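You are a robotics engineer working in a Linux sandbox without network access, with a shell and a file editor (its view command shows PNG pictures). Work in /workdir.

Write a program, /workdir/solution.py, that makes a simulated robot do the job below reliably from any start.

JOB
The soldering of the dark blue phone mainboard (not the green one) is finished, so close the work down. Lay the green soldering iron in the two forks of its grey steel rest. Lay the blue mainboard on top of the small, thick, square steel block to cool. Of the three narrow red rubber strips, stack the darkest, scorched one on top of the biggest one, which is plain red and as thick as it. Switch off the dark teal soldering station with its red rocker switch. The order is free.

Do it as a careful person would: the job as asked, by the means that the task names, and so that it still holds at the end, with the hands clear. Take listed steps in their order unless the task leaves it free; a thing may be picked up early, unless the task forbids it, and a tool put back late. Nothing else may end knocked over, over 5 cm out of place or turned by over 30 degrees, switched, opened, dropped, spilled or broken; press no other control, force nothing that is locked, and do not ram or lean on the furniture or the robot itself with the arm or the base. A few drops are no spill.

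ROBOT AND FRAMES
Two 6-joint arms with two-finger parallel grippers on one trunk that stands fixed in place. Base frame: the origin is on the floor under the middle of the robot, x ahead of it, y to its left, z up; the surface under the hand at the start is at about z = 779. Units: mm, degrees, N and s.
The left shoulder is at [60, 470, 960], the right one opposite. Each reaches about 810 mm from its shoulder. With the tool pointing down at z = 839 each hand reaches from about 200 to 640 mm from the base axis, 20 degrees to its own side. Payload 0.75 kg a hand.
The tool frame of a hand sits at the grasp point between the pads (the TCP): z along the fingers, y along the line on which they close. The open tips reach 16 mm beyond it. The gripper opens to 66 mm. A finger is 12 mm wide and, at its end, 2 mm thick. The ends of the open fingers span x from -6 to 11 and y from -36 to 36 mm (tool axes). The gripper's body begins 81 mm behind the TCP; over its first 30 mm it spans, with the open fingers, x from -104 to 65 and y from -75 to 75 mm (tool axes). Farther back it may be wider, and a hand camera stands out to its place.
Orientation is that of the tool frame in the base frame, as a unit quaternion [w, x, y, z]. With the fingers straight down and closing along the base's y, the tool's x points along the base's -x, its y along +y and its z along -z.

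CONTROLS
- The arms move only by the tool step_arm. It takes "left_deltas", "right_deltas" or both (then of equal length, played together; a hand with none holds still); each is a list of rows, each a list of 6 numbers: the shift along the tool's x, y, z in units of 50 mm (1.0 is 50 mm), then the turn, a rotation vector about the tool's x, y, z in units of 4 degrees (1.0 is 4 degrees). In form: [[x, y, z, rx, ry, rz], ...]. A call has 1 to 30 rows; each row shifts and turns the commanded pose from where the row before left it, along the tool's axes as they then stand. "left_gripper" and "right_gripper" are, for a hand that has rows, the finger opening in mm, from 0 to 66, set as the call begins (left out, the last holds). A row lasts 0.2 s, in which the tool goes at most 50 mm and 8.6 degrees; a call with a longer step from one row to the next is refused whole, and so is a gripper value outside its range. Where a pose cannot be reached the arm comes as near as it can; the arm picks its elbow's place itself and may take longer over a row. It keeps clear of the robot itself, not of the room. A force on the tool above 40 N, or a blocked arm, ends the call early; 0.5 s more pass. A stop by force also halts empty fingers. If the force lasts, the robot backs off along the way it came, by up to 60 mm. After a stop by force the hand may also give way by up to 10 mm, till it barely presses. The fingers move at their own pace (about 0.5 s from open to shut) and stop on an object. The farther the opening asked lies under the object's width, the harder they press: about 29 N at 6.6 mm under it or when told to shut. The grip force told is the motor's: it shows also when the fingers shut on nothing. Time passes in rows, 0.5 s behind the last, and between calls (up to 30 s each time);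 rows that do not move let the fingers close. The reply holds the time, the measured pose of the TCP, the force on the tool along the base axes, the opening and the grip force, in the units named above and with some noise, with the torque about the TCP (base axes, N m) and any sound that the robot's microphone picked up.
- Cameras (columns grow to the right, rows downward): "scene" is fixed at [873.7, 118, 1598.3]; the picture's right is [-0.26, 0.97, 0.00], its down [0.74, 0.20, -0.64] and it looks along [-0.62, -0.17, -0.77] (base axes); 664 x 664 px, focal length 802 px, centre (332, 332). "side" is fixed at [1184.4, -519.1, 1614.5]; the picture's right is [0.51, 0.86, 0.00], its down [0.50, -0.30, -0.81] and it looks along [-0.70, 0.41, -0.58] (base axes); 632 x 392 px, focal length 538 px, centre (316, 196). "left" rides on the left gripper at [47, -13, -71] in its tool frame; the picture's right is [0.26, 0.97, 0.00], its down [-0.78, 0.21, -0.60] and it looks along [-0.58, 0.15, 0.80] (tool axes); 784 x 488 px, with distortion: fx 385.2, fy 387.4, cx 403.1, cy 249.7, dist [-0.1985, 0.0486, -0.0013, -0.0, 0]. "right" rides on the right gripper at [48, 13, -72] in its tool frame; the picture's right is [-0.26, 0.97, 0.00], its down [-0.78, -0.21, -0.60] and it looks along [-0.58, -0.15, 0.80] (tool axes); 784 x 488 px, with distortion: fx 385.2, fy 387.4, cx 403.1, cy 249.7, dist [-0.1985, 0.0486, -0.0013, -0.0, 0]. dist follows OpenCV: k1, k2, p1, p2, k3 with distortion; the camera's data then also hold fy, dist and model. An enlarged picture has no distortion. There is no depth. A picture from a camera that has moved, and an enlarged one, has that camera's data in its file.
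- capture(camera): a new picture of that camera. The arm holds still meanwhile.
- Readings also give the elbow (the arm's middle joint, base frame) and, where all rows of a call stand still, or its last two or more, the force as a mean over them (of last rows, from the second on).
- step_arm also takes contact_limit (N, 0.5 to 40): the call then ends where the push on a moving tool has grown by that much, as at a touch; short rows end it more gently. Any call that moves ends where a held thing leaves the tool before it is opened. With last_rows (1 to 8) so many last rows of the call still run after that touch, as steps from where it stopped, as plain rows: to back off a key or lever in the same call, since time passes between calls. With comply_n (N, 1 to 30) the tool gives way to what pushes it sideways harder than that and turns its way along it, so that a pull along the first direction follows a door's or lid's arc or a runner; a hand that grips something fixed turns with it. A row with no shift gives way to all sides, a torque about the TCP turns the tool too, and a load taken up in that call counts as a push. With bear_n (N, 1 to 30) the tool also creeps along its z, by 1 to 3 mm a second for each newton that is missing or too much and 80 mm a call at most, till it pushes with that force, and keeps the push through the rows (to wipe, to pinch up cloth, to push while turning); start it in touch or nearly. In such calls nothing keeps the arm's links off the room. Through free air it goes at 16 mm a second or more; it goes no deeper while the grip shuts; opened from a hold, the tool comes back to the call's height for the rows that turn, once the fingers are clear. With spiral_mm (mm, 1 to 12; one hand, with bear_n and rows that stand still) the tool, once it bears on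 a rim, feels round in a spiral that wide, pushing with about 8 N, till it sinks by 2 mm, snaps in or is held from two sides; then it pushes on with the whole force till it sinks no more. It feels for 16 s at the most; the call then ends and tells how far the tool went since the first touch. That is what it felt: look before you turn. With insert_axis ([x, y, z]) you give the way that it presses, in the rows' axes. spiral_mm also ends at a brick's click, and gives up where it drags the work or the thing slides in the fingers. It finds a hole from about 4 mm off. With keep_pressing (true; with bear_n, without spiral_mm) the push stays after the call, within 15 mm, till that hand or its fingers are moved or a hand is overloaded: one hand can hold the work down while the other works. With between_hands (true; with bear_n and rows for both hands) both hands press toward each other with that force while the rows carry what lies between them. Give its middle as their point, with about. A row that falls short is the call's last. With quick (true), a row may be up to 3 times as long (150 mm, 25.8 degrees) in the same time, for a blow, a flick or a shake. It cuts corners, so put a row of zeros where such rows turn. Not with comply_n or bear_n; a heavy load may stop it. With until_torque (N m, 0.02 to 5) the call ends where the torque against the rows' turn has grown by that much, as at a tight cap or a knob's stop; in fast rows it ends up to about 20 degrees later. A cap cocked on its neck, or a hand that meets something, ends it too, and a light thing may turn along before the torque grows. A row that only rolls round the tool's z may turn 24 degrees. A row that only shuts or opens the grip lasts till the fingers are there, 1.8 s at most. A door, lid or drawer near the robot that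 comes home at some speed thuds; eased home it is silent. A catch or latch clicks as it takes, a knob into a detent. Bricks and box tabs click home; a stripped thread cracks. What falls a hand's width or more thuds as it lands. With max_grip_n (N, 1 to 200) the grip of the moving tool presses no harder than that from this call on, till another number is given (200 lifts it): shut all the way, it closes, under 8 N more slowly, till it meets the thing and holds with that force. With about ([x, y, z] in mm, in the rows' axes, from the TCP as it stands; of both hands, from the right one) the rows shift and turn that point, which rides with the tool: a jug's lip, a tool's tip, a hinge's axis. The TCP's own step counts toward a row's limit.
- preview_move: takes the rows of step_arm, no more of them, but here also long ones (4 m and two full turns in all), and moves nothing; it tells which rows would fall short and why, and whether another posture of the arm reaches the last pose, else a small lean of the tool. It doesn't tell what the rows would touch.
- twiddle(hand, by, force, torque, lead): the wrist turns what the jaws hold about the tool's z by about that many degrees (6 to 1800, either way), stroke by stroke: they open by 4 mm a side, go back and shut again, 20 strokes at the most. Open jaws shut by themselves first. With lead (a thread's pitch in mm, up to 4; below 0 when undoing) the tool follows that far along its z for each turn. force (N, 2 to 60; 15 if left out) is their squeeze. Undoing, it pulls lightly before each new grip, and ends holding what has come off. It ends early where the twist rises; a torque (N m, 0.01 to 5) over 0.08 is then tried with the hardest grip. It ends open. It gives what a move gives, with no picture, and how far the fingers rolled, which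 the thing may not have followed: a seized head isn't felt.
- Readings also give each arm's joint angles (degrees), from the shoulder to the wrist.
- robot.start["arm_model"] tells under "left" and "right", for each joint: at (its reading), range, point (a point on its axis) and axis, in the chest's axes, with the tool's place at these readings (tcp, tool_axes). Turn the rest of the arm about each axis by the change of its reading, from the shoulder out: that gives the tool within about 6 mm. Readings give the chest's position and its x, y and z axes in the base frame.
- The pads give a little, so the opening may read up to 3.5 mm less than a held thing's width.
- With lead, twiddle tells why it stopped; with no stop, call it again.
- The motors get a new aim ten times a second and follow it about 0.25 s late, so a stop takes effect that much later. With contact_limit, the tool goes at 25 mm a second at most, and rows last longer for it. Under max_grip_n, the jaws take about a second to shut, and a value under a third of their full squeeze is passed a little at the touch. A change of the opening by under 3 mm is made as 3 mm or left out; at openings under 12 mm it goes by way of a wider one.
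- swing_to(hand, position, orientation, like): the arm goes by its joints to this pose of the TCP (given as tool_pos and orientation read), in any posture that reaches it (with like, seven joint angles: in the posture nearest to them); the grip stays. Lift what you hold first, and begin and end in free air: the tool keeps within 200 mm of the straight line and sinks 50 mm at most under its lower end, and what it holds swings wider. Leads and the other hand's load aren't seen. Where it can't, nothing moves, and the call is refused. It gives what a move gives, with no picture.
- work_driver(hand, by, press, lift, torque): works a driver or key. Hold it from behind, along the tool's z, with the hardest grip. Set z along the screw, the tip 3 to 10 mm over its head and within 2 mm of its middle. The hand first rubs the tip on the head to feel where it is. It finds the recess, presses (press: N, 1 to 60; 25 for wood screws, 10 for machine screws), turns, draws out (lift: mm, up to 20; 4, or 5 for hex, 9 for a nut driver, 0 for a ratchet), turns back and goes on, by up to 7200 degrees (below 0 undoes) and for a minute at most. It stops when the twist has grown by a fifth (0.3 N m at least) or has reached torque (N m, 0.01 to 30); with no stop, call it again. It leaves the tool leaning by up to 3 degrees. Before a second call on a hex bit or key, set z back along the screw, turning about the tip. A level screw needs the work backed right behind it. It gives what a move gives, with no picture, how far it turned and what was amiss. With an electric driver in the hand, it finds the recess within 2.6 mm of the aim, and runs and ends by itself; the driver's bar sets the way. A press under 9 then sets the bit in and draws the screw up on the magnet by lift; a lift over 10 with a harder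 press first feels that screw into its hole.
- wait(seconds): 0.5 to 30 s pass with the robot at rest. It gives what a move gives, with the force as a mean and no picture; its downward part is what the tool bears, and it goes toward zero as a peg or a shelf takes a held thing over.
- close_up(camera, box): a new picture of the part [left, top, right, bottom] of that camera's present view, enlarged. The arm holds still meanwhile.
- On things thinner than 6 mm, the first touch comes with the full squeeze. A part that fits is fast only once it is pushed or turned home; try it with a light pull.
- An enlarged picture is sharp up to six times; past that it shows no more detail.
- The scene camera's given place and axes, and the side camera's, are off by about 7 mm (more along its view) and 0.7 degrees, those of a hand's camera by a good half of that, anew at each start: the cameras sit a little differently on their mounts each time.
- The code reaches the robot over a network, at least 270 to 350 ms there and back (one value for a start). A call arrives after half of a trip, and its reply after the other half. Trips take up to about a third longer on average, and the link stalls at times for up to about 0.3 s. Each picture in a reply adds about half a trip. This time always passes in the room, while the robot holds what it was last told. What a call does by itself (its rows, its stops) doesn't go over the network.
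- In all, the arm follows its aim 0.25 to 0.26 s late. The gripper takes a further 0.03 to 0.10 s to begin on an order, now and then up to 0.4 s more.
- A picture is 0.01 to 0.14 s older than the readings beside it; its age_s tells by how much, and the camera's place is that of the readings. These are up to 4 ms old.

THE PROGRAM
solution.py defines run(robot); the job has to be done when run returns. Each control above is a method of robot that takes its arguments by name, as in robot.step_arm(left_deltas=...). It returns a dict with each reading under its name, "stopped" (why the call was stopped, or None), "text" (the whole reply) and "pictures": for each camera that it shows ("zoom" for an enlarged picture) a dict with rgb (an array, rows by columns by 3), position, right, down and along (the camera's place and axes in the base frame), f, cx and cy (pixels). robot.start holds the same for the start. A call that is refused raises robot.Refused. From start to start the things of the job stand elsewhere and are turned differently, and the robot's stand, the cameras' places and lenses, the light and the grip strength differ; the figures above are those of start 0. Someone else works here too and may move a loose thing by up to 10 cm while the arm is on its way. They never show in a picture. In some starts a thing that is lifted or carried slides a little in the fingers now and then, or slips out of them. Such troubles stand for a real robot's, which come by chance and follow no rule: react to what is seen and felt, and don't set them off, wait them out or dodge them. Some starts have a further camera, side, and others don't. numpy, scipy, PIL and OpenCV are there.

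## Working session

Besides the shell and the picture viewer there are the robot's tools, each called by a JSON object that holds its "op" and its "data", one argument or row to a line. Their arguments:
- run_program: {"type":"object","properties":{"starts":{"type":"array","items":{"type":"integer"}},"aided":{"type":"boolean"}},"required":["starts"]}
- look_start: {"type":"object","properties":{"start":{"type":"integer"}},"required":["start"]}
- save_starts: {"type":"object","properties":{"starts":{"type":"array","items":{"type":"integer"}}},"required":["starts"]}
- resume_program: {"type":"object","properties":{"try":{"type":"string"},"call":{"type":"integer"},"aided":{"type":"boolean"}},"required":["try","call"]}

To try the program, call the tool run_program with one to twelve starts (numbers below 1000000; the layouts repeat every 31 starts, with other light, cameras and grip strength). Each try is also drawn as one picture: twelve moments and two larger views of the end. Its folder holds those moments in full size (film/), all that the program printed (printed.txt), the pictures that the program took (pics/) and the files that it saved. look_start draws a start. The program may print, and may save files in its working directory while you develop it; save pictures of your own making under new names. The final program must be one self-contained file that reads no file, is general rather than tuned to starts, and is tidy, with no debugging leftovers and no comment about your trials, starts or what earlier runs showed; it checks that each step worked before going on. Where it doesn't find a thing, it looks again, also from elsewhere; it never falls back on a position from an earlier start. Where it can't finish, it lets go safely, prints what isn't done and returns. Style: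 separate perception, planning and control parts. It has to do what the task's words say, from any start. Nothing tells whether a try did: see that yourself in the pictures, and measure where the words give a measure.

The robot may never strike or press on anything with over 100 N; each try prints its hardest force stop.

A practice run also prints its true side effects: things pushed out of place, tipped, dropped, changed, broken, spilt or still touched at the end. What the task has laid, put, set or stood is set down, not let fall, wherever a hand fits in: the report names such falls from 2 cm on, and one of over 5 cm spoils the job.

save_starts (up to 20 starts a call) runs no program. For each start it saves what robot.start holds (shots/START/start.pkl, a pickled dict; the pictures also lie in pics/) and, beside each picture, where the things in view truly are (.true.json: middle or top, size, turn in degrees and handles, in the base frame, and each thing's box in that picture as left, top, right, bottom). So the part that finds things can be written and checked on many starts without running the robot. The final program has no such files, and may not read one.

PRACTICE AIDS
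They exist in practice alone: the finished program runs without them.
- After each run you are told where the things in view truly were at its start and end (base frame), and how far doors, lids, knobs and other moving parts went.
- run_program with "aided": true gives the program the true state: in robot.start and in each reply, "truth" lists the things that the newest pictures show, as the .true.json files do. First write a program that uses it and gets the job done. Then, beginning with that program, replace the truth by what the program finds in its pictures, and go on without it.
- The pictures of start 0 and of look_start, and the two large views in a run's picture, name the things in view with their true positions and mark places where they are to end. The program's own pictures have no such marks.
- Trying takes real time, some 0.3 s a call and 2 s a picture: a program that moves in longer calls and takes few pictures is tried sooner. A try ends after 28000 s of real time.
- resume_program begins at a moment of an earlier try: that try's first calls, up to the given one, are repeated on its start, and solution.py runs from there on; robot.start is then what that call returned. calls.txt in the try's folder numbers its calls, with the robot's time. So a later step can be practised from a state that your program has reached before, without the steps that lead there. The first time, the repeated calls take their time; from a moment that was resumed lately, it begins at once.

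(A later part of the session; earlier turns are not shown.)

```bash
cd /workdir && grep -E "touch|eased|shut|hold|peek|STOP|TROUBLE|press|search" runs/010_start0/notes.txt | grep -v "grip Grip" | cut -c1-200
```

```text
50   touch 8.5/6 7.2/7 4.3/5 3.9/5 2.6/5 1.5/4 0.2/5 -1.3/5 -1.8/8 -1.9/10 [ 0.7 -0.5  1.9  0.1 -0.1  0.1]
51     eased [ 0.9 -0.5  0.1  0.3 -0.2  0.1] -4.4
57   no touch 5.9/2 4.7/3 3.7/5 3.4/4 0.2/5 [-1.1  0.5 -0.2  0.1 -0.1 -0.4]
59   shut 10.6 28.9
60 STOP stopped in row 11 (right hand): the held thing left the tool; the commanded pose is now the measured one []
60 TROUBLE the right arm stopped short: stopped in row 11 (right hand): the held thing left the tool; the commanded pose is now the measured one
69   search soldering iron [314.8 -20.5 794.4] yaw 74 tilt 4 score 0.97 shown 1.00 (0.98 0.99 1.00)
88   touch 8.0/5 6.2/6 5.1/6 3.6/6 2.6/6 0.7/5 -1.7/4 -2.0/9 -2.0/9 [ 0.6  0.1  2.  -0.   0.  -0.1]
89     eased [ 0.3 -0.1  1.6 -0.2  0.1 -0.1] -4.5
92   touch 7.1/6 6.6/6 [-0.3 -1.  -6.6 -0.6  0.3 -0.1]
93     eased [ 0.3 -0.7 -6.6 -0.5  0.2 -0.1] -3.6
95   shut 9.4 29.6
96 STOP stopped in row 7 (right hand): the held thing left the tool; the commanded pose is now the measured one []
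96 TROUBLE the right arm stopped short: stopped in row 7 (right hand): the held thing left the tool; the commanded pose is now the measured one
99   search soldering iron [313.5 -18.3 794.3] yaw 75 tilt 0 score 0.94 shown 1.00 (0.96 0.96 1.00)
118   touch 7.7/5 6.9/7 3.8/6 3.4/6 2.0/6 0.5/5 -0.2/5 -1.6/5 -1.9/10 -2.0/10 [ 0.5 -0.5  2.  -0.   0.1 -0.1]
119     eased [ 0.9 -0.9  1.5 -0.3 -0.1 -0. ] -3.3
122   touch 7.3/5 6.5/6 [-0.3 -1.1 -6.5 -0.5  0.2 -0.1]
123     eased [-0.4 -0.8 -6.5 -0.3  0.2 -0.1] -5.8
125   shut 9.9 28.6
126 STOP stopped in row 7 (right hand): the held thing left the tool; the commanded pose is now the measured one []
126 TROUBLE the right arm stopped short: stopped in row 7 (right hand): the held thing left the tool; the commanded pose is now the measured one
135   search soldering iron [315.  -16.1 794.3] yaw 75 tilt 0 score 0.63 shown 1.00 (0.93 0.45 1.00)
154   touch 8.3/5 7.4/6 6.0/6 4.9/5 3.4/5 1.8/6 0.3/5 -1.2/6 -2.0/9 -2.1/10 [ 0.5 -1.4  2.1 -0.1  0.2  0.1]
155     eased [ 0.2 -1.6  1.5 -0.2  0.2  0.1] -3.0
157   touch 8.1/6 [-0.9 -1.8 -8.1 -0.8  0.2 -0.1]
158     eased [-0.5 -2.2 -8.2 -0.9  0.1 -0.2] -4.7
160   shut 0.0 22.7
161 TROUBLE the fingers missed the soldering iron
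183   touch 9.2/6 8.4/5 5.0/4 3.9/5 3.2/5 1.0/5 0.4/5 -1.6/6 -2.1/7 -2.1/9 [-1.4  1.3  2.1  0.2  0.1  0.1]
184     eased [-1.7  1.1  1.3  0.   0.1  0.1] -2.2
192   no touch 6.5/4 5.0/4 4.7/6 3.5/5 0.6/4 0.3/5 0.1/4 [ 0.7  0.2 -0.1 -0.1 -0.1  0.2]
194   shut 10.4 28.9
198   hold [-2.4  0.4 -5.6] [ 0.2  0.  -0.2] 10.4
198   peek iron rest [ 344.8 -155.9  784. ] yaw 90 tilt 0 score 0.36 shown 0.15 (0.83 0.82 0.49)
201   hold [-0.8  0.2 -5.4] [ 0.2 -0.4 -0.4] 10.4
212   touch 7.3/4 5.4/5 3.6/5 3.4/5 1.9/5 0.8/5 -0.7/5 -1.1/8 -1.1/8 [-0.2 -1.   1.1 -0.1  0.  -0.1]
213     eased [ 0.2 -0.8  0.8  0.1 -0.1 -0.1] -6.2
225   press [-0.2 -1.2 -6.7 -0.3  0.4  0.1] 5.3 
226   press [-0.2 -0.5 -3.2 -0.1  0.3  0.1] 6.1 
227   press [-0.1 -0.6 -0.1 -0.1  0.3  0.1] 5.5 
228   press [ 0.4 -1.   2.5 -0.2  0.4  0. ] 6.2 click
252   touch 7.4/6 5.2/4 4.1/4 2.3/4 1.3/4 0.3/5 -1.2/5 -2.0/4 -2.7/6 -2.8/10 [ 0.2  0.3  2.8 -0.2  0.   0.4]
253     eased [-0.1  0.7  2.6 -0.2  0.2  0.4] -2.4
258   no touch 4.1/6 1.8/5 0.8/6 0.3/5 [-0.7  0.5 -0.3  0.4  0.1 -0.1]
260   shut 24.2 13.2
263   hold [-33.3  -0.2  -6.1] [ 0.4 -1.2 -1. ] 24.2
263   peek biggest strip [419.1 223.1 790. ] yaw 176 tilt 0 score 0.81 shown 0.70 (0.97 0.91 0.88)
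265   hold [-33.2  -0.7  -6.3] [ 1.1 -1.1 -0.6] 24.2
273   touch 4.7/4 4.1/5 2.6/4 -0.1/3 -0.8/3 -2.1/6 -2.6/8 -2.6/9 [ 1.  -1.3  2.6 -0.  -0.2  0.1]
274     eased [ 0.6 -0.9  2.5  0.1 -0.2 -0. ] -4.5
297   touch 6.1/2 5.9/4 4.8/5 3.3/5 2.5/5 0.8/5 -0.4/6 -0.9/7 -1.0/11 [-0.7 -0.1  1.   0.  -0.   0.2]
298     eased [-0.6 -0.   0.7  0.1 -0.1  0.2] -6.0
300 STOP stopped in row 2 (left hand): the held thing left the tool; the commanded pose is now the measured one []
300 TROUBLE the left arm stopped short: stopped in row 2 (left hand): the held thing left the tool; the commanded pose is now the measured one
318   touch 7.3/6 5.8/6 4.7/6 2.6/3 1.1/4 0.8/5 -0.7/4 -0.9/8 [-0.4 -1.   0.9 -0.3 -0.3 -0.1]
319     eased [-0.4 -0.9  0.6 -0.3 -0.3 -0.1] -4.9
321   shut 38.9 13.9
324   hold [ 0.9 -1.  -0.9] [ 0.2 -0.3  0.8] 38.9
324   peek steel block [333.5 214.8 803. ] yaw 89 tilt 0 score 0.83 shown 1.00 (0.94 0.92 0.92)
329   hold [ 1.5 -1.  -1.4] [ 0.  -1.3  1. ] 38.9
338   touch 5.4/5 4.0/5 2.7/5 1.5/5 0.2/6 0.0/8 -0.1/11 [ 0.   0.2  0.1 -0.   0.1  0.3]
339     eased [-0.6  0.1 -0.1  0.   0.   0.3] -5.3
```

```bash
cd /workdir && for s in 1 2; do grep -E "touch|eased|shut|hold|peek|STOP|TROUBLE|search|glow|placed" runs/010_start$s/notes.txt | grep -v "grip Grip" | cut -c1-200; done
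```

```text
37   placed [142.1  29.3 -16.   11.2   0. ]
50   touch 8.1/5 6.9/6 5.9/5 3.4/5 3.1/6 1.0/5 -0.7/6 -2.0/7 -2.1/4 [ 1.7 -0.1  2.1 -0.  -0.3  0.4]
51     eased [ 1.7 -0.4  1.9 -0.1 -0.3  0.8] -4.4
58   no touch 5.8/6 4.7/6 3.3/7 2.9/5 0.7/6 0.1/6 [-0.5 -0.  -0.1 -0.4  0.3  0. ]
60   shut 10.5 33.4
64   hold [ 9.6 -0.3 -6.3] [ 0.1 -2.6 -0.8] 10.5
64   peek iron rest [ 296.6 -205.9  784. ] yaw 91 tilt 0 score 0.49 shown 0.22 (0.89 0.92 0.58)
66   hold [ 9.6 -0.3 -6.1] [-0.1 -2.  -0.5] 10.5
74   touch 5.0/4 3.4/5 1.8/5 0.3/5 -1.2/5 -1.4/6 -2.2/9 -2.4/12 [-0.6  0.4  2.4  0.1 -0.1 -0.2]
75     eased [-0.6 -0.1  2.3  0.1  0.1 -0.6] -5.5
79   placed [-2.2 -2.  -0.   0.7  0. ]
81 glow 0.8559186034311104
94 glow 0.2843871765549286
101   placed [ 48.6 103.4  -2.   87.5   0. ]
116   touch 8.7/5 7.5/6 6.4/6 5.1/6 3.3/6 1.5/5 1.2/6 -0.5/6 -1.3/5 -2.9/10 -2.9/8 [ 1.3 -0.3  2.9 -0.1 -0.   0. ]
117     eased [ 1.  -0.2  2.8  0.1 -0.1 -0.1] -3.4
125   no touch 7.1/5 5.5/5 4.2/5 3.2/5 2.0/6 0.9/6 -0.8/6 [ 1.  -0.7  0.8 -0.1  0.1 -0. ]
127   shut 24.3 11.6
130   hold [-31.7   0.8  -8.6] [ 0.   4.8 -0.4] 24.3
130   peek biggest strip [365.2 175.4 790. ] yaw 177 tilt 0 score 0.77 shown 0.77 (0.95 0.87 0.89)
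132   hold [-31.3   0.9  -9.4] [ 0.1  5.3 -0.3] 24.3
138   touch 6.5/3 6.3/6 4.9/7 3.8/6 3.3/7 2.5/8 [-0.3 -0.5 -2.5  0.3  0.1 -0.3]
139     eased [-0.6 -0.6 -2.7  0.4  0.1 -0.2] -7.1
143   placed [-1.9 -2.   0.   0.1  0. ]
147   placed [ -8.1 -81.6 -15.    1.5   0. ]
162   touch 8.9/5 7.5/6 5.7/6 3.7/6 2.2/6 1.0/6 0.0/6 -1.2/9 -1.4/10 -1.6/14 [ 1.2 -0.3  1.6 -0.2  0.   0.1]
163     eased [ 0.9 -0.2  1.3 -0.1  0.1  0. ] -6.2
165   shut 40.5 12.7
168   hold [ 6.6 -0.1 -1.8] [ 0.6 -0.2  0.6] 40.5
168   peek steel block [279.2 164.5 803. ] yaw -0 tilt 0 score 0.83 shown 1.00 (0.95 0.91 0.93)
170   hold [ 6.8 -0.3 -1.9] [ 0.5 -0.4  1. ] 40.5
179   touch 5.0/6 3.4/7 1.9/7 1.2/5 0.4/5 -1.1/6 -1.4/12 -1.5/14 [ 0.1 -0.8  1.5  0.   0.2  0.2]
180     eased [-0.5 -0.7  1.2  0.1  0.2  0.4] -5.4
184   placed [2.  0.4 0.  0.3 0. ]
41   placed [139.4  31.1 -16.   11.1   0. ]
58   touch 8.9/4 7.1/4 5.7/5 4.2/5 3.8/5 2.0/5 0.6/5 -0.8/5 -2.2/5 -2.5/8 -2.6/9 [ 1.2 -0.1  2.6 -0.3  0.  -0.3]
59     eased [ 1.5  0.1  2.2 -0.   0.  -0.4] -6.0
65   no touch 4.2/5 3.8/5 2.2/4 0.8/4 -0.2/4 [ 0.3  0.1  0.2 -0.1 -0.   0.2]
67   shut 10.6 21.6
71   hold [ 7.8  0.3 -6.2] [-0.   1.1 -0.9] 10.6
71   peek iron rest [ 294.3 -153.7  784. ] yaw 90 tilt 0 score 0.39 shown 0.18 (0.83 0.83 0.52)
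73   hold [ 7.9  0.2 -5.9] [ 0.1  2.7 -0.9] 10.6
83   touch 2.9/5 2.4/6 1.2/4 -0.1/6 -0.9/7 -1.4/7 -1.6/12 [-0.1  0.9  1.6  0.2 -0.1 -0. ]
84     eased [ 0.3  0.5  1.4  0.2 -0.2 -0. ] -5.1
88   placed [-2.4  0.4 -0.   0.2  0. ]
101 glow 0.33243997309327433
108   placed [ 48.6 103.3  -2.   87.7   0. ]
122   touch 7.7/5 6.8/6 5.1/5 3.7/6 3.1/6 1.7/6 -0.1/6 -1.6/5 -1.9/7 -2.0/11 [ 0.   0.6  2.   0.1 -0.1  0.2]
123     eased [-0.6  1.3  2.1  0.1 -0.   0.1] -4.8
130   no touch 5.1/6 3.6/6 2.1/6 1.1/5 0.4/5 -0.1/5 [-0.1 -0.2  0.1  0.4  0.2 -0.1]
132   shut 24.5 11.4
135   hold [-32.6   0.8  -8.3] [ 0.7  0.3 -0.1] 24.5
135   peek biggest strip [366.1 226.5 790. ] yaw 177 tilt 0 score 0.80 shown 0.71 (0.94 0.89 0.90)
137   hold [-32.4   0.   -7.9] [ 0.8 -0.2 -1.3] 24.5
145   touch 5.1/6 3.5/5 1.8/5 1.0/6 -0.3/6 -0.9/7 -1.3/8 -1.3/11 [-0.4 -1.   1.3  0.1  0.1  0.1]
146     eased [-0.4 -0.7  0.8  0.2  0.2  0. ] -5.4
150   placed [-2.1  0.3 -0.   0.   0. ]
154   placed [-80.8   5.  -15.    1.5   0. ]
167   touch 8.2/7 6.5/5 4.6/6 3.7/5 2.3/6 1.3/5 -0.6/7 -0.8/8 -0.9/8 [ 1.  -0.6  0.9 -0.1 -0.  -0.2]
168     eased [ 1.3 -0.3  0.6 -0.  -0.1 -0.3] -5.0
170   shut 40.6 12.4
173   hold [ 6.  -0.2 -1.4] [ 0.  -0.8  0.7] 40.6
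173   peek steel block [281.6 216.8 803. ] yaw 88 tilt 0 score 0.83 shown 1.00 (0.95 0.91 0.93)
176   hold [ 6.2 -0.4 -1.7] [ 0.3 -1.   1.4] 40.6
184   touch 5.3/6 4.4/6 2.7/6 1.5/6 0.3/7 -0.4/7 -0.8/13 -0.9/10 [-0.2 -0.   0.9  0.2  0.  -0. ]
185     eased [ 0.3 -0.3  0.6  0.1 -0.1  0.4] -5.8
189   placed [-1.2 -1.   0.   0.5  0. ]
```

```bash
cd /workdir && wc -l src/*.py && cat src/50_control.py
```

```text
  193 src/10_geometry.py
  317 src/20_hands.py
  366 src/30_things.py
   70 src/35_eyes.py
  177 src/40_planning.py
  172 src/50_control.py
  309 src/60_job.py
   37 src/99_log.py
 1641 total


# ======================================================================================
# Control
# ======================================================================================

class Arm:
    """Moves one arm to true poses, leading each joint by as much as its friction holds it back."""
    FRICTION = np.array([0.15, 1.08, 0.33, 0.05, 0.15, 0.1])
    SAG = np.array([0.0, -0.45, 0.05, 0.0, -0.05, 0.0])

    def __init__(self, robot, hand):
        self.robot, self.hand = robot, hand
        self.chain = Chain(robot.start["arm_model"][hand], np.array(robot.start["chest position"]))
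        self.offsets = np.zeros(6)
        self.read(robot.start)
        self.aim, self.sag = self.joints.copy(), self.SAG.copy()

    def read(self, reply):
        """Takes in the readings; the tool's position is told more finely than the joints' angles."""
        joints = np.array(reply[f"{self.hand}_joint angles"])[self.chain.used]
        point = self.chain.pose(joints).p
        rest = np.r_[reply[f"{self.hand}_tool_pos"] - point, 0, 0, 0]
        self.joints = joints + np.linalg.lstsq(self.chain.jacobian(joints, point), rest, rcond=1e-2)[0]
        self.fz = reply[f"{self.hand}_ft_force"][2]
        self.opening = reply[f"{self.hand}_grip_width"]
        self.squeeze = reply[f"{self.hand}_grip_force"]

    @property
    def pose(self):
        return self.chain.pose(self.joints + self.offsets)

    def joints_for(self, goal):
        """The true joint angles at `goal` with the elbow up and the wrist unflipped, or None."""
        sight = bearing(goal.p - self.chain.pivots[0]) - bearing(self.chain.tool.p - self.chain.pivots[0])
        seed = self.chain.home.copy()
        seed[0] += wrap(sight) * self.chain.axes[0, 2]
        twist = turn_vector(goal.R @ self.chain.pose(seed).R.T)[2]
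        seed[5] = wrap(seed[5] + twist * np.sign(self.chain.axes[5, 2]))
        return self.chain.solve(goal, seed)

    def reaches(self, goal):
        joints = self.joints_for(goal)
        return joints is not None and joints[2] > 22 and abs(joints[5]) < 165

    def within_reach(self, goal):
        """The goal, drawn in toward the shoulder as far as needed."""
        inward = unit((self.chain.pivots[0] - goal.p) * [1, 1, 0])
        return next((pose for pose in (goal.shifted(d * inward) for d in range(0, 300, 10)) if self.reaches(pose)), goal)

    @staticmethod
    def between(start, end, share):
        """The pose part of the way from `start` to `end`; the heading never passes through 180."""
        swing = bearing(-end.R[:, 0]) - bearing(-start.R[:, 0])
        rest = turn_vector(start.R.T @ turn(-swing * UP) @ end.R)
        return Pose(start.p + share * (end.p - start.p), turn(share * swing * UP) @ start.R @ turn(share * rest))

    def rows(self, aim, pace):
        start, end = self.chain.pose(self.aim), self.chain.pose(aim)
        angle = 50 * np.linalg.norm(self.between(start, end, 0.02).minus(start)[3:])
        count = int(np.ceil(max(np.linalg.norm(end.p - start.p) / pace, angle / min(7.5, pace / 3), 1)))
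        shares = np.linspace(0, 1, count + 1)
        if count > 2:
            shares = np.r_[shares[:-1], 1 - np.array([0.45, 0.15, 0]) / count]
        poses = [self.between(start, end, share) for share in shares]
        steps = [a.inverse() @ b for a, b in zip(poses, poses[1:])]
        return [np.r_[step.p / 50, turn_vector(step.R) / 4].tolist() for step in steps]

    def send(self, rows, **options):
        """Plays the rows, and returns what was heard meanwhile."""
        heard = ""
        for first in range(0, len(rows), 30):
            try:
                reply = self.robot.step_arm(**{f"{self.hand}_deltas": rows[first:first + 30]}, **options)
            except self.robot.Refused as refusal:
                raise Failed(f"a move was refused: {refusal}") from refusal
            self.read(reply)
            heard += str(reply.get("heard") or "")
            if reply["stopped"] or "out of reach" in reply["text"]:
                self.aim, self.sag = self.joints.copy(), self.SAG.copy()
                raise Failed(f"the {self.hand} arm stopped short: {reply['stopped'] or 'out of reach'}")
        return heard

    def move(self, goal, pace=35.0, opening=None, free=True):
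        """One straight move at `pace` mm a row. In a free move the lead is learnt anew."""
        target = self.joints_for(goal)
        if target is None:
            raise Failed(f"the {self.hand} hand cannot reach {goal.p.round()}")
        before = self.joints
        travel = target - self.offsets - before
        nearly = self.chain.solve(self.between(self.pose, goal, 0.9), target)
        sense = np.sign(travel if nearly is None else target - nearly)
        lead = np.where(np.abs(travel) > 0.08, self.sag + sense * self.FRICTION, self.aim - before)
        aim = target - self.offsets + lead
        options = {} if opening is None else {f"{self.hand}_gripper": float(opening)}
        heard = self.send(self.rows(aim, pace), **options)
        self.aim = aim
        if free:
            lag = aim - self.joints - self.sag
            slid = (self.joints - before) * sense > 0.15
            beyond = lag - np.clip(lag, -self.FRICTION, self.FRICTION)
            self.sag += np.where(slid, 0.7 * (lag - sense * self.FRICTION), beyond)
        return heard

    def settle(self, goal, pace=20.0, opening=None, within=1.0):
        """Moves to `goal` and corrects until the fingertips are over it and level."""
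        for _ in range(4):
            error = goal.minus(self.pose)
            tips = goal.outer(TIP * UP) - self.pose.outer(TIP * UP)
            there = np.hypot(*tips[:2]) < within and abs(tips[2]) < 3 * within and np.abs(error[3:]).max() < 0.8 * within
            if there and opening is None:
                break
            self.move(goal, pace if np.linalg.norm(tips) > 8 else 6.0, opening)
            opening = None

    def shift_aim(self, aim):
        heard = self.send(self.rows(aim, 3))
        self.aim = aim
        return heard

    def push_down(self, depth):
        """Lowers the aim with the leads unchanged, so that the joints go on sliding as they did."""
        step = np.linalg.solve(self.chain.jacobian(self.joints, self.pose.p), [0, 0, -depth, 0, 0, 0])
        return self.shift_aim(self.aim + step)

    def ease(self):
        """Takes the pressure off what the tool rests on, without moving."""
        self.shift_aim(self.joints + self.sag - [0, 0.7 * self.FRICTION[1], 0, 0, 0, 0])

    def touch(self, goal, above, beyond, firm):
        """Steps down from `above` the goal to `beyond` it, until something holds the tool back by `firm` mm.

        Returns the height over the goal at which that happens, or None."""
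        self.move(goal.shifted(above * UP), 5, free=False)
        height = self.pose.p[2] - goal.p[2]
        lag = max(height - above - 2.5, 0)
        trace = [(height, self.fz)]
        while lag < firm and height > 0.3 - beyond:
            step = min(height + beyond, 1.3)
            self.push_down(step)
            before, height = height, self.pose.p[2] - goal.p[2]
            lag = max(lag + 0.85 * step - (before - height), 0)
            trace.append((height, self.fz))
        note("  touch" if lag >= firm else "  no touch", " ".join("%.1f/%.0f" % t for t in trace), goal.minus(self.pose))
        if lag < firm:
            return None
        self.ease()
        note("    eased", goal.minus(self.pose), self.fz)
        return height

    def rise(self, z):
        if self.pose.p[2] < z - 5:
            self.move(self.within_reach(self.pose.shifted((z - self.pose.p[2]) * UP)), 12)

    def travel(self, goal, opening=None):
        """Takes the empty hand to `goal` by a way that keeps clear of the bench."""
        goal = self.within_reach(goal)
        distance = np.linalg.norm((goal.p - self.pose.p)[:2])
        if distance > 60:
            self.rise(SAFE_Z)
        if distance > 280:
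            low = min(goal, self.pose, key=lambda pose: pose.p[2])
            self.move(self.within_reach(low.shifted(max(1010 - low.p[2], 0) * UP)), 45, opening)
        elif distance > 60 and goal.p[2] < SAFE_Z - 20:
            self.move(self.within_reach(goal.shifted((SAFE_Z - goal.p[2]) * UP)), 35, opening)
        self.move(goal, 45 if goal.p[2] > SAFE_Z else 20, opening)

    def grip(self, opening, force=200.0):
        self.send([[0.0] * 6] * 2, **{f"{self.hand}_gripper": float(opening), "max_grip_n": force})

    def holds(self, kind):
        return self.squeeze > 3 and kind.width - 7 < self.opening < kind.width + 6
```

```bash
cd /workdir && cat src/60_job.py && cat src/99_log.py && cat mk.sh
```

```text
# ======================================================================================
# The job
# ======================================================================================

class Job:
    ATTEMPTS = 6

    def __init__(self, robot):
        self.robot = robot
        self.arms = {hand: Arm(robot, hand) for hand in HANDS}
        self.eyes = self.ground = None
        self.ready = []                 # the arms whose cameras are calibrated
        self.known = {}                 # where each kind of thing was last seen
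        self.searches = Counter()
        self.misses = Counter()         # grips that failed, by task and by task and offset
        self.doubted = {}               # supports that the loaded hand did not see

    # ----- getting about and looking

    def park(self, but=None):
        for arm in self.arms.values():
            if arm is not but and np.linalg.norm(arm.pose.p - parking(arm.hand).p) > 80:
                arm.travel(parking(arm.hand), OPEN)

    def withdraw(self):
        """Opens any hand that is down at the bench, and lifts it clear."""
        for arm in self.arms.values():
            if arm.pose.p[2] < SAFE_Z:
                with suppress(Failed):
                    if arm.squeeze > 3 and arm.opening > 3:
                        arm.grip(min(arm.opening + 14, OPEN))
                    arm.rise(SAFE_Z)

    def prepare(self):
        self.park()
        self.eyes = Eyes(self.robot, self.arms)
        for arm in self.arms.values():
            self.park(but=arm)
            snapshots = []
            for pose in survey_poses(arm.hand):
                arm.travel(pose, OPEN)
                snapshots.append(self.eyes.snapshot(arm))
                if len(snapshots) >= 4 and self.eyes.calibrate(arm, snapshots):
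                    self.ready.append(arm)
                    break
        views = self.eyes.corrected(self.eyes.first)
        self.ground = Ground.of(views)
        for kind in (REST, IRON, PLAIN, SCORCHED, BLOCK, BOARD, ROCKER):
            self.known[kind] = tell("first", self.find(kind, views))

    def find(self, kind, views, near=None):
        ground = self.ground
        for task in TASKS:
            if task.item is kind and self.known.get(task.support):
                ground = ground.under(self.known[task.support], task.seat)
        return find(kind, views, ground, near)

    def search_from_afar(self, kind):
        self.park()
        return self.find(kind, self.eyes.scene())

    def search_by_hand(self, kind):
        for arm in sorted(self.ready, key=lambda arm: (arm.hand == "right") != (kind in (IRON, REST, ROCKER))):
            self.park(but=arm)
            for pose in survey_poses(arm.hand):
                arm.travel(pose, OPEN)
                thing = self.find(kind, [self.eyes.hand(arm)])
                if thing:
                    return thing
        return None

    def locate(self, kind):
        """Where the thing was last seen; if it is lost, the two ways to search take turns."""
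        if not self.known.get(kind):
            ways = [self.search_from_afar, self.search_by_hand][::-1 if self.searches[kind] % 2 else 1]
            self.searches[kind] += 1
            self.known[kind] = tell("search", ways[0](kind) or ways[1](kind))
        if not self.known[kind]:
            raise Failed(f"the {kind.name} is nowhere to be seen")
        return self.known[kind]

    def confirm(self, thing, kind, shown, share=1.0):
        """Notes a sighting, or that the thing is not where it was."""
        tell("confirm", thing)
        self.known[kind] = thing if thing and sighted(thing, shown, share) else None
        if not self.known[kind]:
            raise Failed(f"the {kind.name} is not where it was")
        return thing

    def inspect(self, arm, thing, heading):
        """Looks at a thing from straight above, and follows it if it lies a little elsewhere."""
        self.park(but=arm)
        for _ in range(3):
            arm.travel(lookout(thing.pose.p, heading), OPEN)
            view = self.eyes.hand(arm, learn=True)
            before, thing = thing, self.confirm(self.find(thing.kind, [view], thing.pose), thing.kind, 0.8)
            if np.linalg.norm((thing.pose.p - before.pose.p)[:2]) < 25:
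                break
        return thing, view

    # ----- laying one thing on another

    def choose_grip(self, task, arms, views):
        thing, support = self.known[task.item], self.known[task.support]
        others = [other for other in self.known.values() if other and other is not thing]
        crowding = np.add(clutter(task, thing, others, views), [self.misses[task, offset] for offset in task.offsets])
        grip = plan_grip(task, arms, thing, support, crowding)
        note("  grip", grip, np.array(crowding))
        return grip

    def lay(self, task):
        """Brings the item to its support, unless it lies there already. True if it does."""
        support, thing = self.locate(task.support), self.locate(task.item)
        grip = self.choose_grip(task, self.ready, [])
        arm = self.arms[grip.hand]
        if not task.near(thing, support):
            goal = plan_goal(task, arm, grip, thing.pose, support)
            support, _ = self.inspect(arm, support, grip.heading(goal))
        thing, view = self.inspect(arm, thing, grip.heading(thing.pose))
        if task.fulfilled(thing, support):
            return True
        grip = self.choose_grip(task, [arm], [view])
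        origin = self.take(task, arm, grip)
        try:
            goal = self.carry(task, arm, grip)
        except Failed:
            if arm.holds(task.item):
                self.set_down(task, arm, origin)
            else:
                self.known[task.item] = None
            raise
        if not self.set_down(task, arm, grip.tool(goal)):
            self.known[task.support] = None
        thing, _ = self.inspect(arm, Thing(task.item, goal), grip.heading(goal))
        return task.fulfilled(thing, self.locate(task.support))

    def follow(self, arm, kind):
        """Checks with a new picture that the thing is still under the hand, and just where."""
        return self.confirm(refit(self.known[kind], [self.eyes.hand(arm)], LEVEL), kind, 0.4, 0.8)

    def take(self, task, arm, grip):
        """Grips the item without pressing on what it lies on. Returns the tool's pose."""
        arm.travel(grip.tool(self.known[task.item].pose).shifted(40 * UP), task.opening)
        tool = grip.tool(self.follow(arm, task.item).pose)
        arm.settle(tool.shifted(26 * UP))
        tool = grip.tool(self.follow(arm, task.item).pose)
        thing, support = self.known[task.item], self.known[task.support]
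        stacked = thing.pose.p[2] - task.item.depth > support.pose.p[2] - 1 and task.near(thing, support)
        floor = arm.touch(tool, 8, 2 * self.misses[task] + (0 if stacked else 7), firm=1.0)
        if floor is not None:
            if floor > 6:
                self.misses[task, grip.hold[0]] += 3
                raise Failed(f"something is in the fingers' way beside the {task.item.name}")
            thing.pose = thing.pose.shifted((floor + task.clearance) * UP)
            if task.clearance:
                tool = grip.tool(thing.pose)
                arm.move(tool.shifted(16 * UP), 6)
                arm.touch(tool, 4, 0, firm=1.0)
        self.follow(arm, task.item)
        arm.grip(0, task.force)
        note("  shut", arm.opening, arm.squeeze)
        if not arm.holds(task.item):
            self.misses.update([task, (task, grip.hold[0])])
            arm.grip(task.opening)
            raise Failed(f"the fingers missed the {task.item.name}")
        return arm.pose

    def feel(self, task, arm, grip, held):
        """Checks that the item is still in the fingers, and where.

        Returns its pose in tool axes, and the picture with the item marked as hidden."""
        if not arm.holds(task.item):
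            raise Failed(f"the {task.item.name} slipped out")
        view = self.eyes.hand(arm)
        thing = tell("held", refit(Thing(task.item, arm.pose @ held), [view], IN_HAND))
        if sighted(thing, 0.4):
            held = arm.pose.inverse() @ thing.pose
            grip.hold[:2] = held.inner(TIP_MIDDLE)[:2]
            note("  hold", held.inner(TIP_MIDDLE), turn_vector(grip.tool(Pose(np.zeros(3), np.eye(3))).R @ held.R), arm.opening)
        return held, Thing(task.item, arm.pose @ held).covering(view)

    def carry(self, task, arm, grip):
        """Brings the gripped item over its support, and returns the pose in which it is to lie."""
        thing, support = self.known[task.item], self.known[task.support]
        held = arm.pose.inverse() @ thing.pose
        arm.move(arm.pose.shifted(max(task.carry_z + task.item.depth - thing.pose.p[2], 15) * UP), 8)
        if not arm.holds(task.item):
            raise Failed(f"the {task.item.name} stayed behind")
        goal = plan_goal(task, arm, grip, thing.pose, support)
        if goal is None:
            raise Failed(f"the {task.support.name} is out of reach")
        stop, _ = plan_look(task, grip, arm.pose, goal)
        for pose in plan_approach(task, arm.pose, stop, support):
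            arm.move(arm.within_reach(pose), 14)
        held, view = self.feel(task, arm, grip, held)
        support = self.recheck(support, view)
        goal = plan_goal(task, arm, grip, goal, support)
        if goal is None:
            raise Failed(f"the {task.support.name} is out of reach")
        hover = (task.carry_z + task.item.depth - goal.p[2]) * UP
        arm.settle(grip.tool(goal).shifted(hover), 10, within=1.5)
        self.feel(task, arm, grip, held)
        return goal

    def recheck(self, support, view):
        """The support as the loaded hand sees it. Unseen, it counts only if a search found it there again."""
        seen = tell("peek", refit(support, [view], LEVEL))
        doubted = self.doubted.get(support.kind)
        if not sighted(seen, 0.08):
            if doubted and np.linalg.norm(doubted.pose.p - support.pose.p) < 6:
                return support
            self.doubted[support.kind] = support
        return self.confirm(seen, support.kind, 0.08)

    def set_down(self, task, arm, tool):
        """Lowers the held item until it rests, and lets go. False if the support was not under it."""
        arm.settle(Pose(np.r_[tool.p[:2], max(arm.pose.p[2], tool.p[2] + 18)], tool.R), 10)
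        met = arm.touch(tool, 6, 8, firm=1.4)
        arm.grip(task.opening)
        arm.move(arm.pose.shifted(40 * UP), 8)
        return met is not None and met > -5

    # ----- the switch

    def sight_rocker(self, arm, rocker):
        """The rocker with its +x toward the I, the O as the camera sees it, and the picture."""
        view = self.eyes.hand(arm)
        marks = rocker_marks(rocker, view)
        note("  marks", marks)
        if marks is None:
            self.confirm(None, ROCKER, 0)
        axis = rocker.pose.R[:, 0] * np.sign(rocker.pose.R[:, 0] @ (marks[1] - marks[0]))
        return Thing(ROCKER, Pose(marks.mean(0), turn(bearing(axis) * UP))), marks[0], view

    def switch_off(self):
        """Presses the rocker's O end. True if the station's lamps are dark afterward."""
        rocker = self.locate(ROCKER)
        arm, tool = plan_press(self.ready, rocker.pose.p)
        ahead = direction(bearing(-tool.R[:, 0]))
        aside = np.cross(UP, ahead)
        watch = tool.shifted(60 * UP - 25 * ahead - 40 * aside * np.sign(aside[0]))
        self.park(but=arm)
        arm.travel(watch, OPEN)
        rocker, first, far = self.sight_rocker(arm, rocker)
        note("  lit", lamp_lit(rocker, far))
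        tool = tool.shifted(first - tool.outer(TIP_HEEL))
        arm.move(tool.shifted(24 * UP), 12, 0)
        rocker, second, near = self.sight_rocker(arm, rocker)
        ring, miss = crossing([far.pose.p, near.pose.p], [first, second])
        note("  ring", ring, miss)
        if miss > 2.5 or abs(ring[2] - first[2]) > 12:
            self.confirm(None, ROCKER, 0)
        tool = tool.shifted(ring - 3.5 * rocker.pose.R[:, 0] - tool.outer(TIP_HEEL))
        arm.settle(tool.shifted(18 * UP))
        arm.move(tool.shifted(4 * UP), 4)
        for _ in range(8):
            heard = arm.push_down(3)
            note("  press", tool.minus(arm.pose), arm.fz, heard)
            if "click" in heard:
                break
        arm.move(tool.shifted(25 * UP), 6)
        arm.move(arm.within_reach(watch), 15, OPEN)
        rocker, _, view = self.sight_rocker(arm, rocker)
        return lamp_lit(rocker, view) is False

    # ----- all of it

    def persist(self, step):
        for _ in range(self.ATTEMPTS):
            try:
                if step():
                    return True
            except Failed as trouble:
                print("Trouble:", trouble)
                note("TROUBLE", trouble)
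                self.withdraw()
        return False

    def still_there(self, task):
        """Whether the scene camera shows the item where it was laid."""
        thing = self.known[task.item]
        x, y, _ = thing.pose.p
        views = self.eyes.scene([x - 60, x + 60, y - 60, y + 60])
        return bool(views) and sighted(tell("final", refit(thing, views, LEVEL)), 0.6)

    def do(self):
        """Returns what is not done."""
        self.prepare()
        done = {IRON_TASK: self.persist(lambda: self.lay(IRON_TASK))}
        off = self.persist(self.switch_off)
        for task in (STRIP_TASK, BOARD_TASK):
            done[task] = self.persist(lambda: self.lay(task))
        self.park()
        for task in [task for task in done if not (done[task] and self.still_there(task))]:
            done[task] = self.persist(lambda: self.lay(task))
        self.park()
        return [task.words for task in done if not done[task]] + ([] if off else ["the station switched off"])


def run(robot):
    job = Job(robot)
    try:
        missing = job.do()
    except Failed as trouble:
        job.withdraw()
        missing = [f"the job could not be seen through ({trouble})"]
    print("Not done: " + "; ".join(missing) if missing else "All done.")


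import pickle as _pickle, traceback as _tb
np.set_printoptions(linewidth=200, suppress=True, precision=1)
_NOTES = open("notes.txt", "w")
_LOG = []
def note(*a):
    print(len(_LOG) - 1, *a, file=_NOTES, flush=True)
_VIEWS = {}; _THINGS = []
def keep(v):
    _VIEWS[len(_LOG) - 1] = (v.pose.p, v.pose.R, np.packbits(v.hidden), v.rgb.reshape(-1, 3).mean(0)); return v
def tell(tag, t):
    if t is None: note(" ", tag, None); return t
    _THINGS.append((len(_LOG) - 1, tag, t.kind.name, t.pose.p, t.pose.R, t.score))
    note(" ", tag, t.kind.name, t.pose.p, "yaw %.0f tilt %.0f score %.2f shown %.2f" % (t.yaw, t.tilt, t.score, t.shown), "(%.2f %.2f %.2f)" % getattr(t, "dbg", (0, 0, 0))); return t
class _Tap:
    def __init__(s, r):
        s._r = r; s.start = r.start; s.Refused = r.Refused; s.truth = r.start.get("truth"); s.last = r.start
        _LOG.append(("start", {}, r.start))
    def __getattr__(s, n):
        def f(**k):
            r = getattr(s._r, n)(**k); _LOG.append((n, k, r)); s.last = r
            if r.get("truth"): s.truth = r["truth"]
            if r.get("stopped") or "out of reach" in r["text"]: note("STOP", r.get("stopped"), [l for l in r["text"].split("\n") if "reach" in l])
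            return r
        return f
_run = run
def run(robot):
    try:
        _run(_Tap(robot))
    except Exception:
        note(_tb.format_exc()); raise
    finally:
        for n, k, r in _LOG:
            for p in r.get("pictures", {}).values():
                p["rgb"] = cv2.imencode(".png", np.ascontiguousarray(p["rgb"]))[1]
        _pickle.dump(_LOG, open("log.pkl", "wb")); _pickle.dump((_VIEWS, _THINGS), open("seen.pkl", "wb"))
#!/bin/sh
cd /workdir; cat src/[1-6]*.py src/99* > solution.py; python3 -m py_compile solution.py
```

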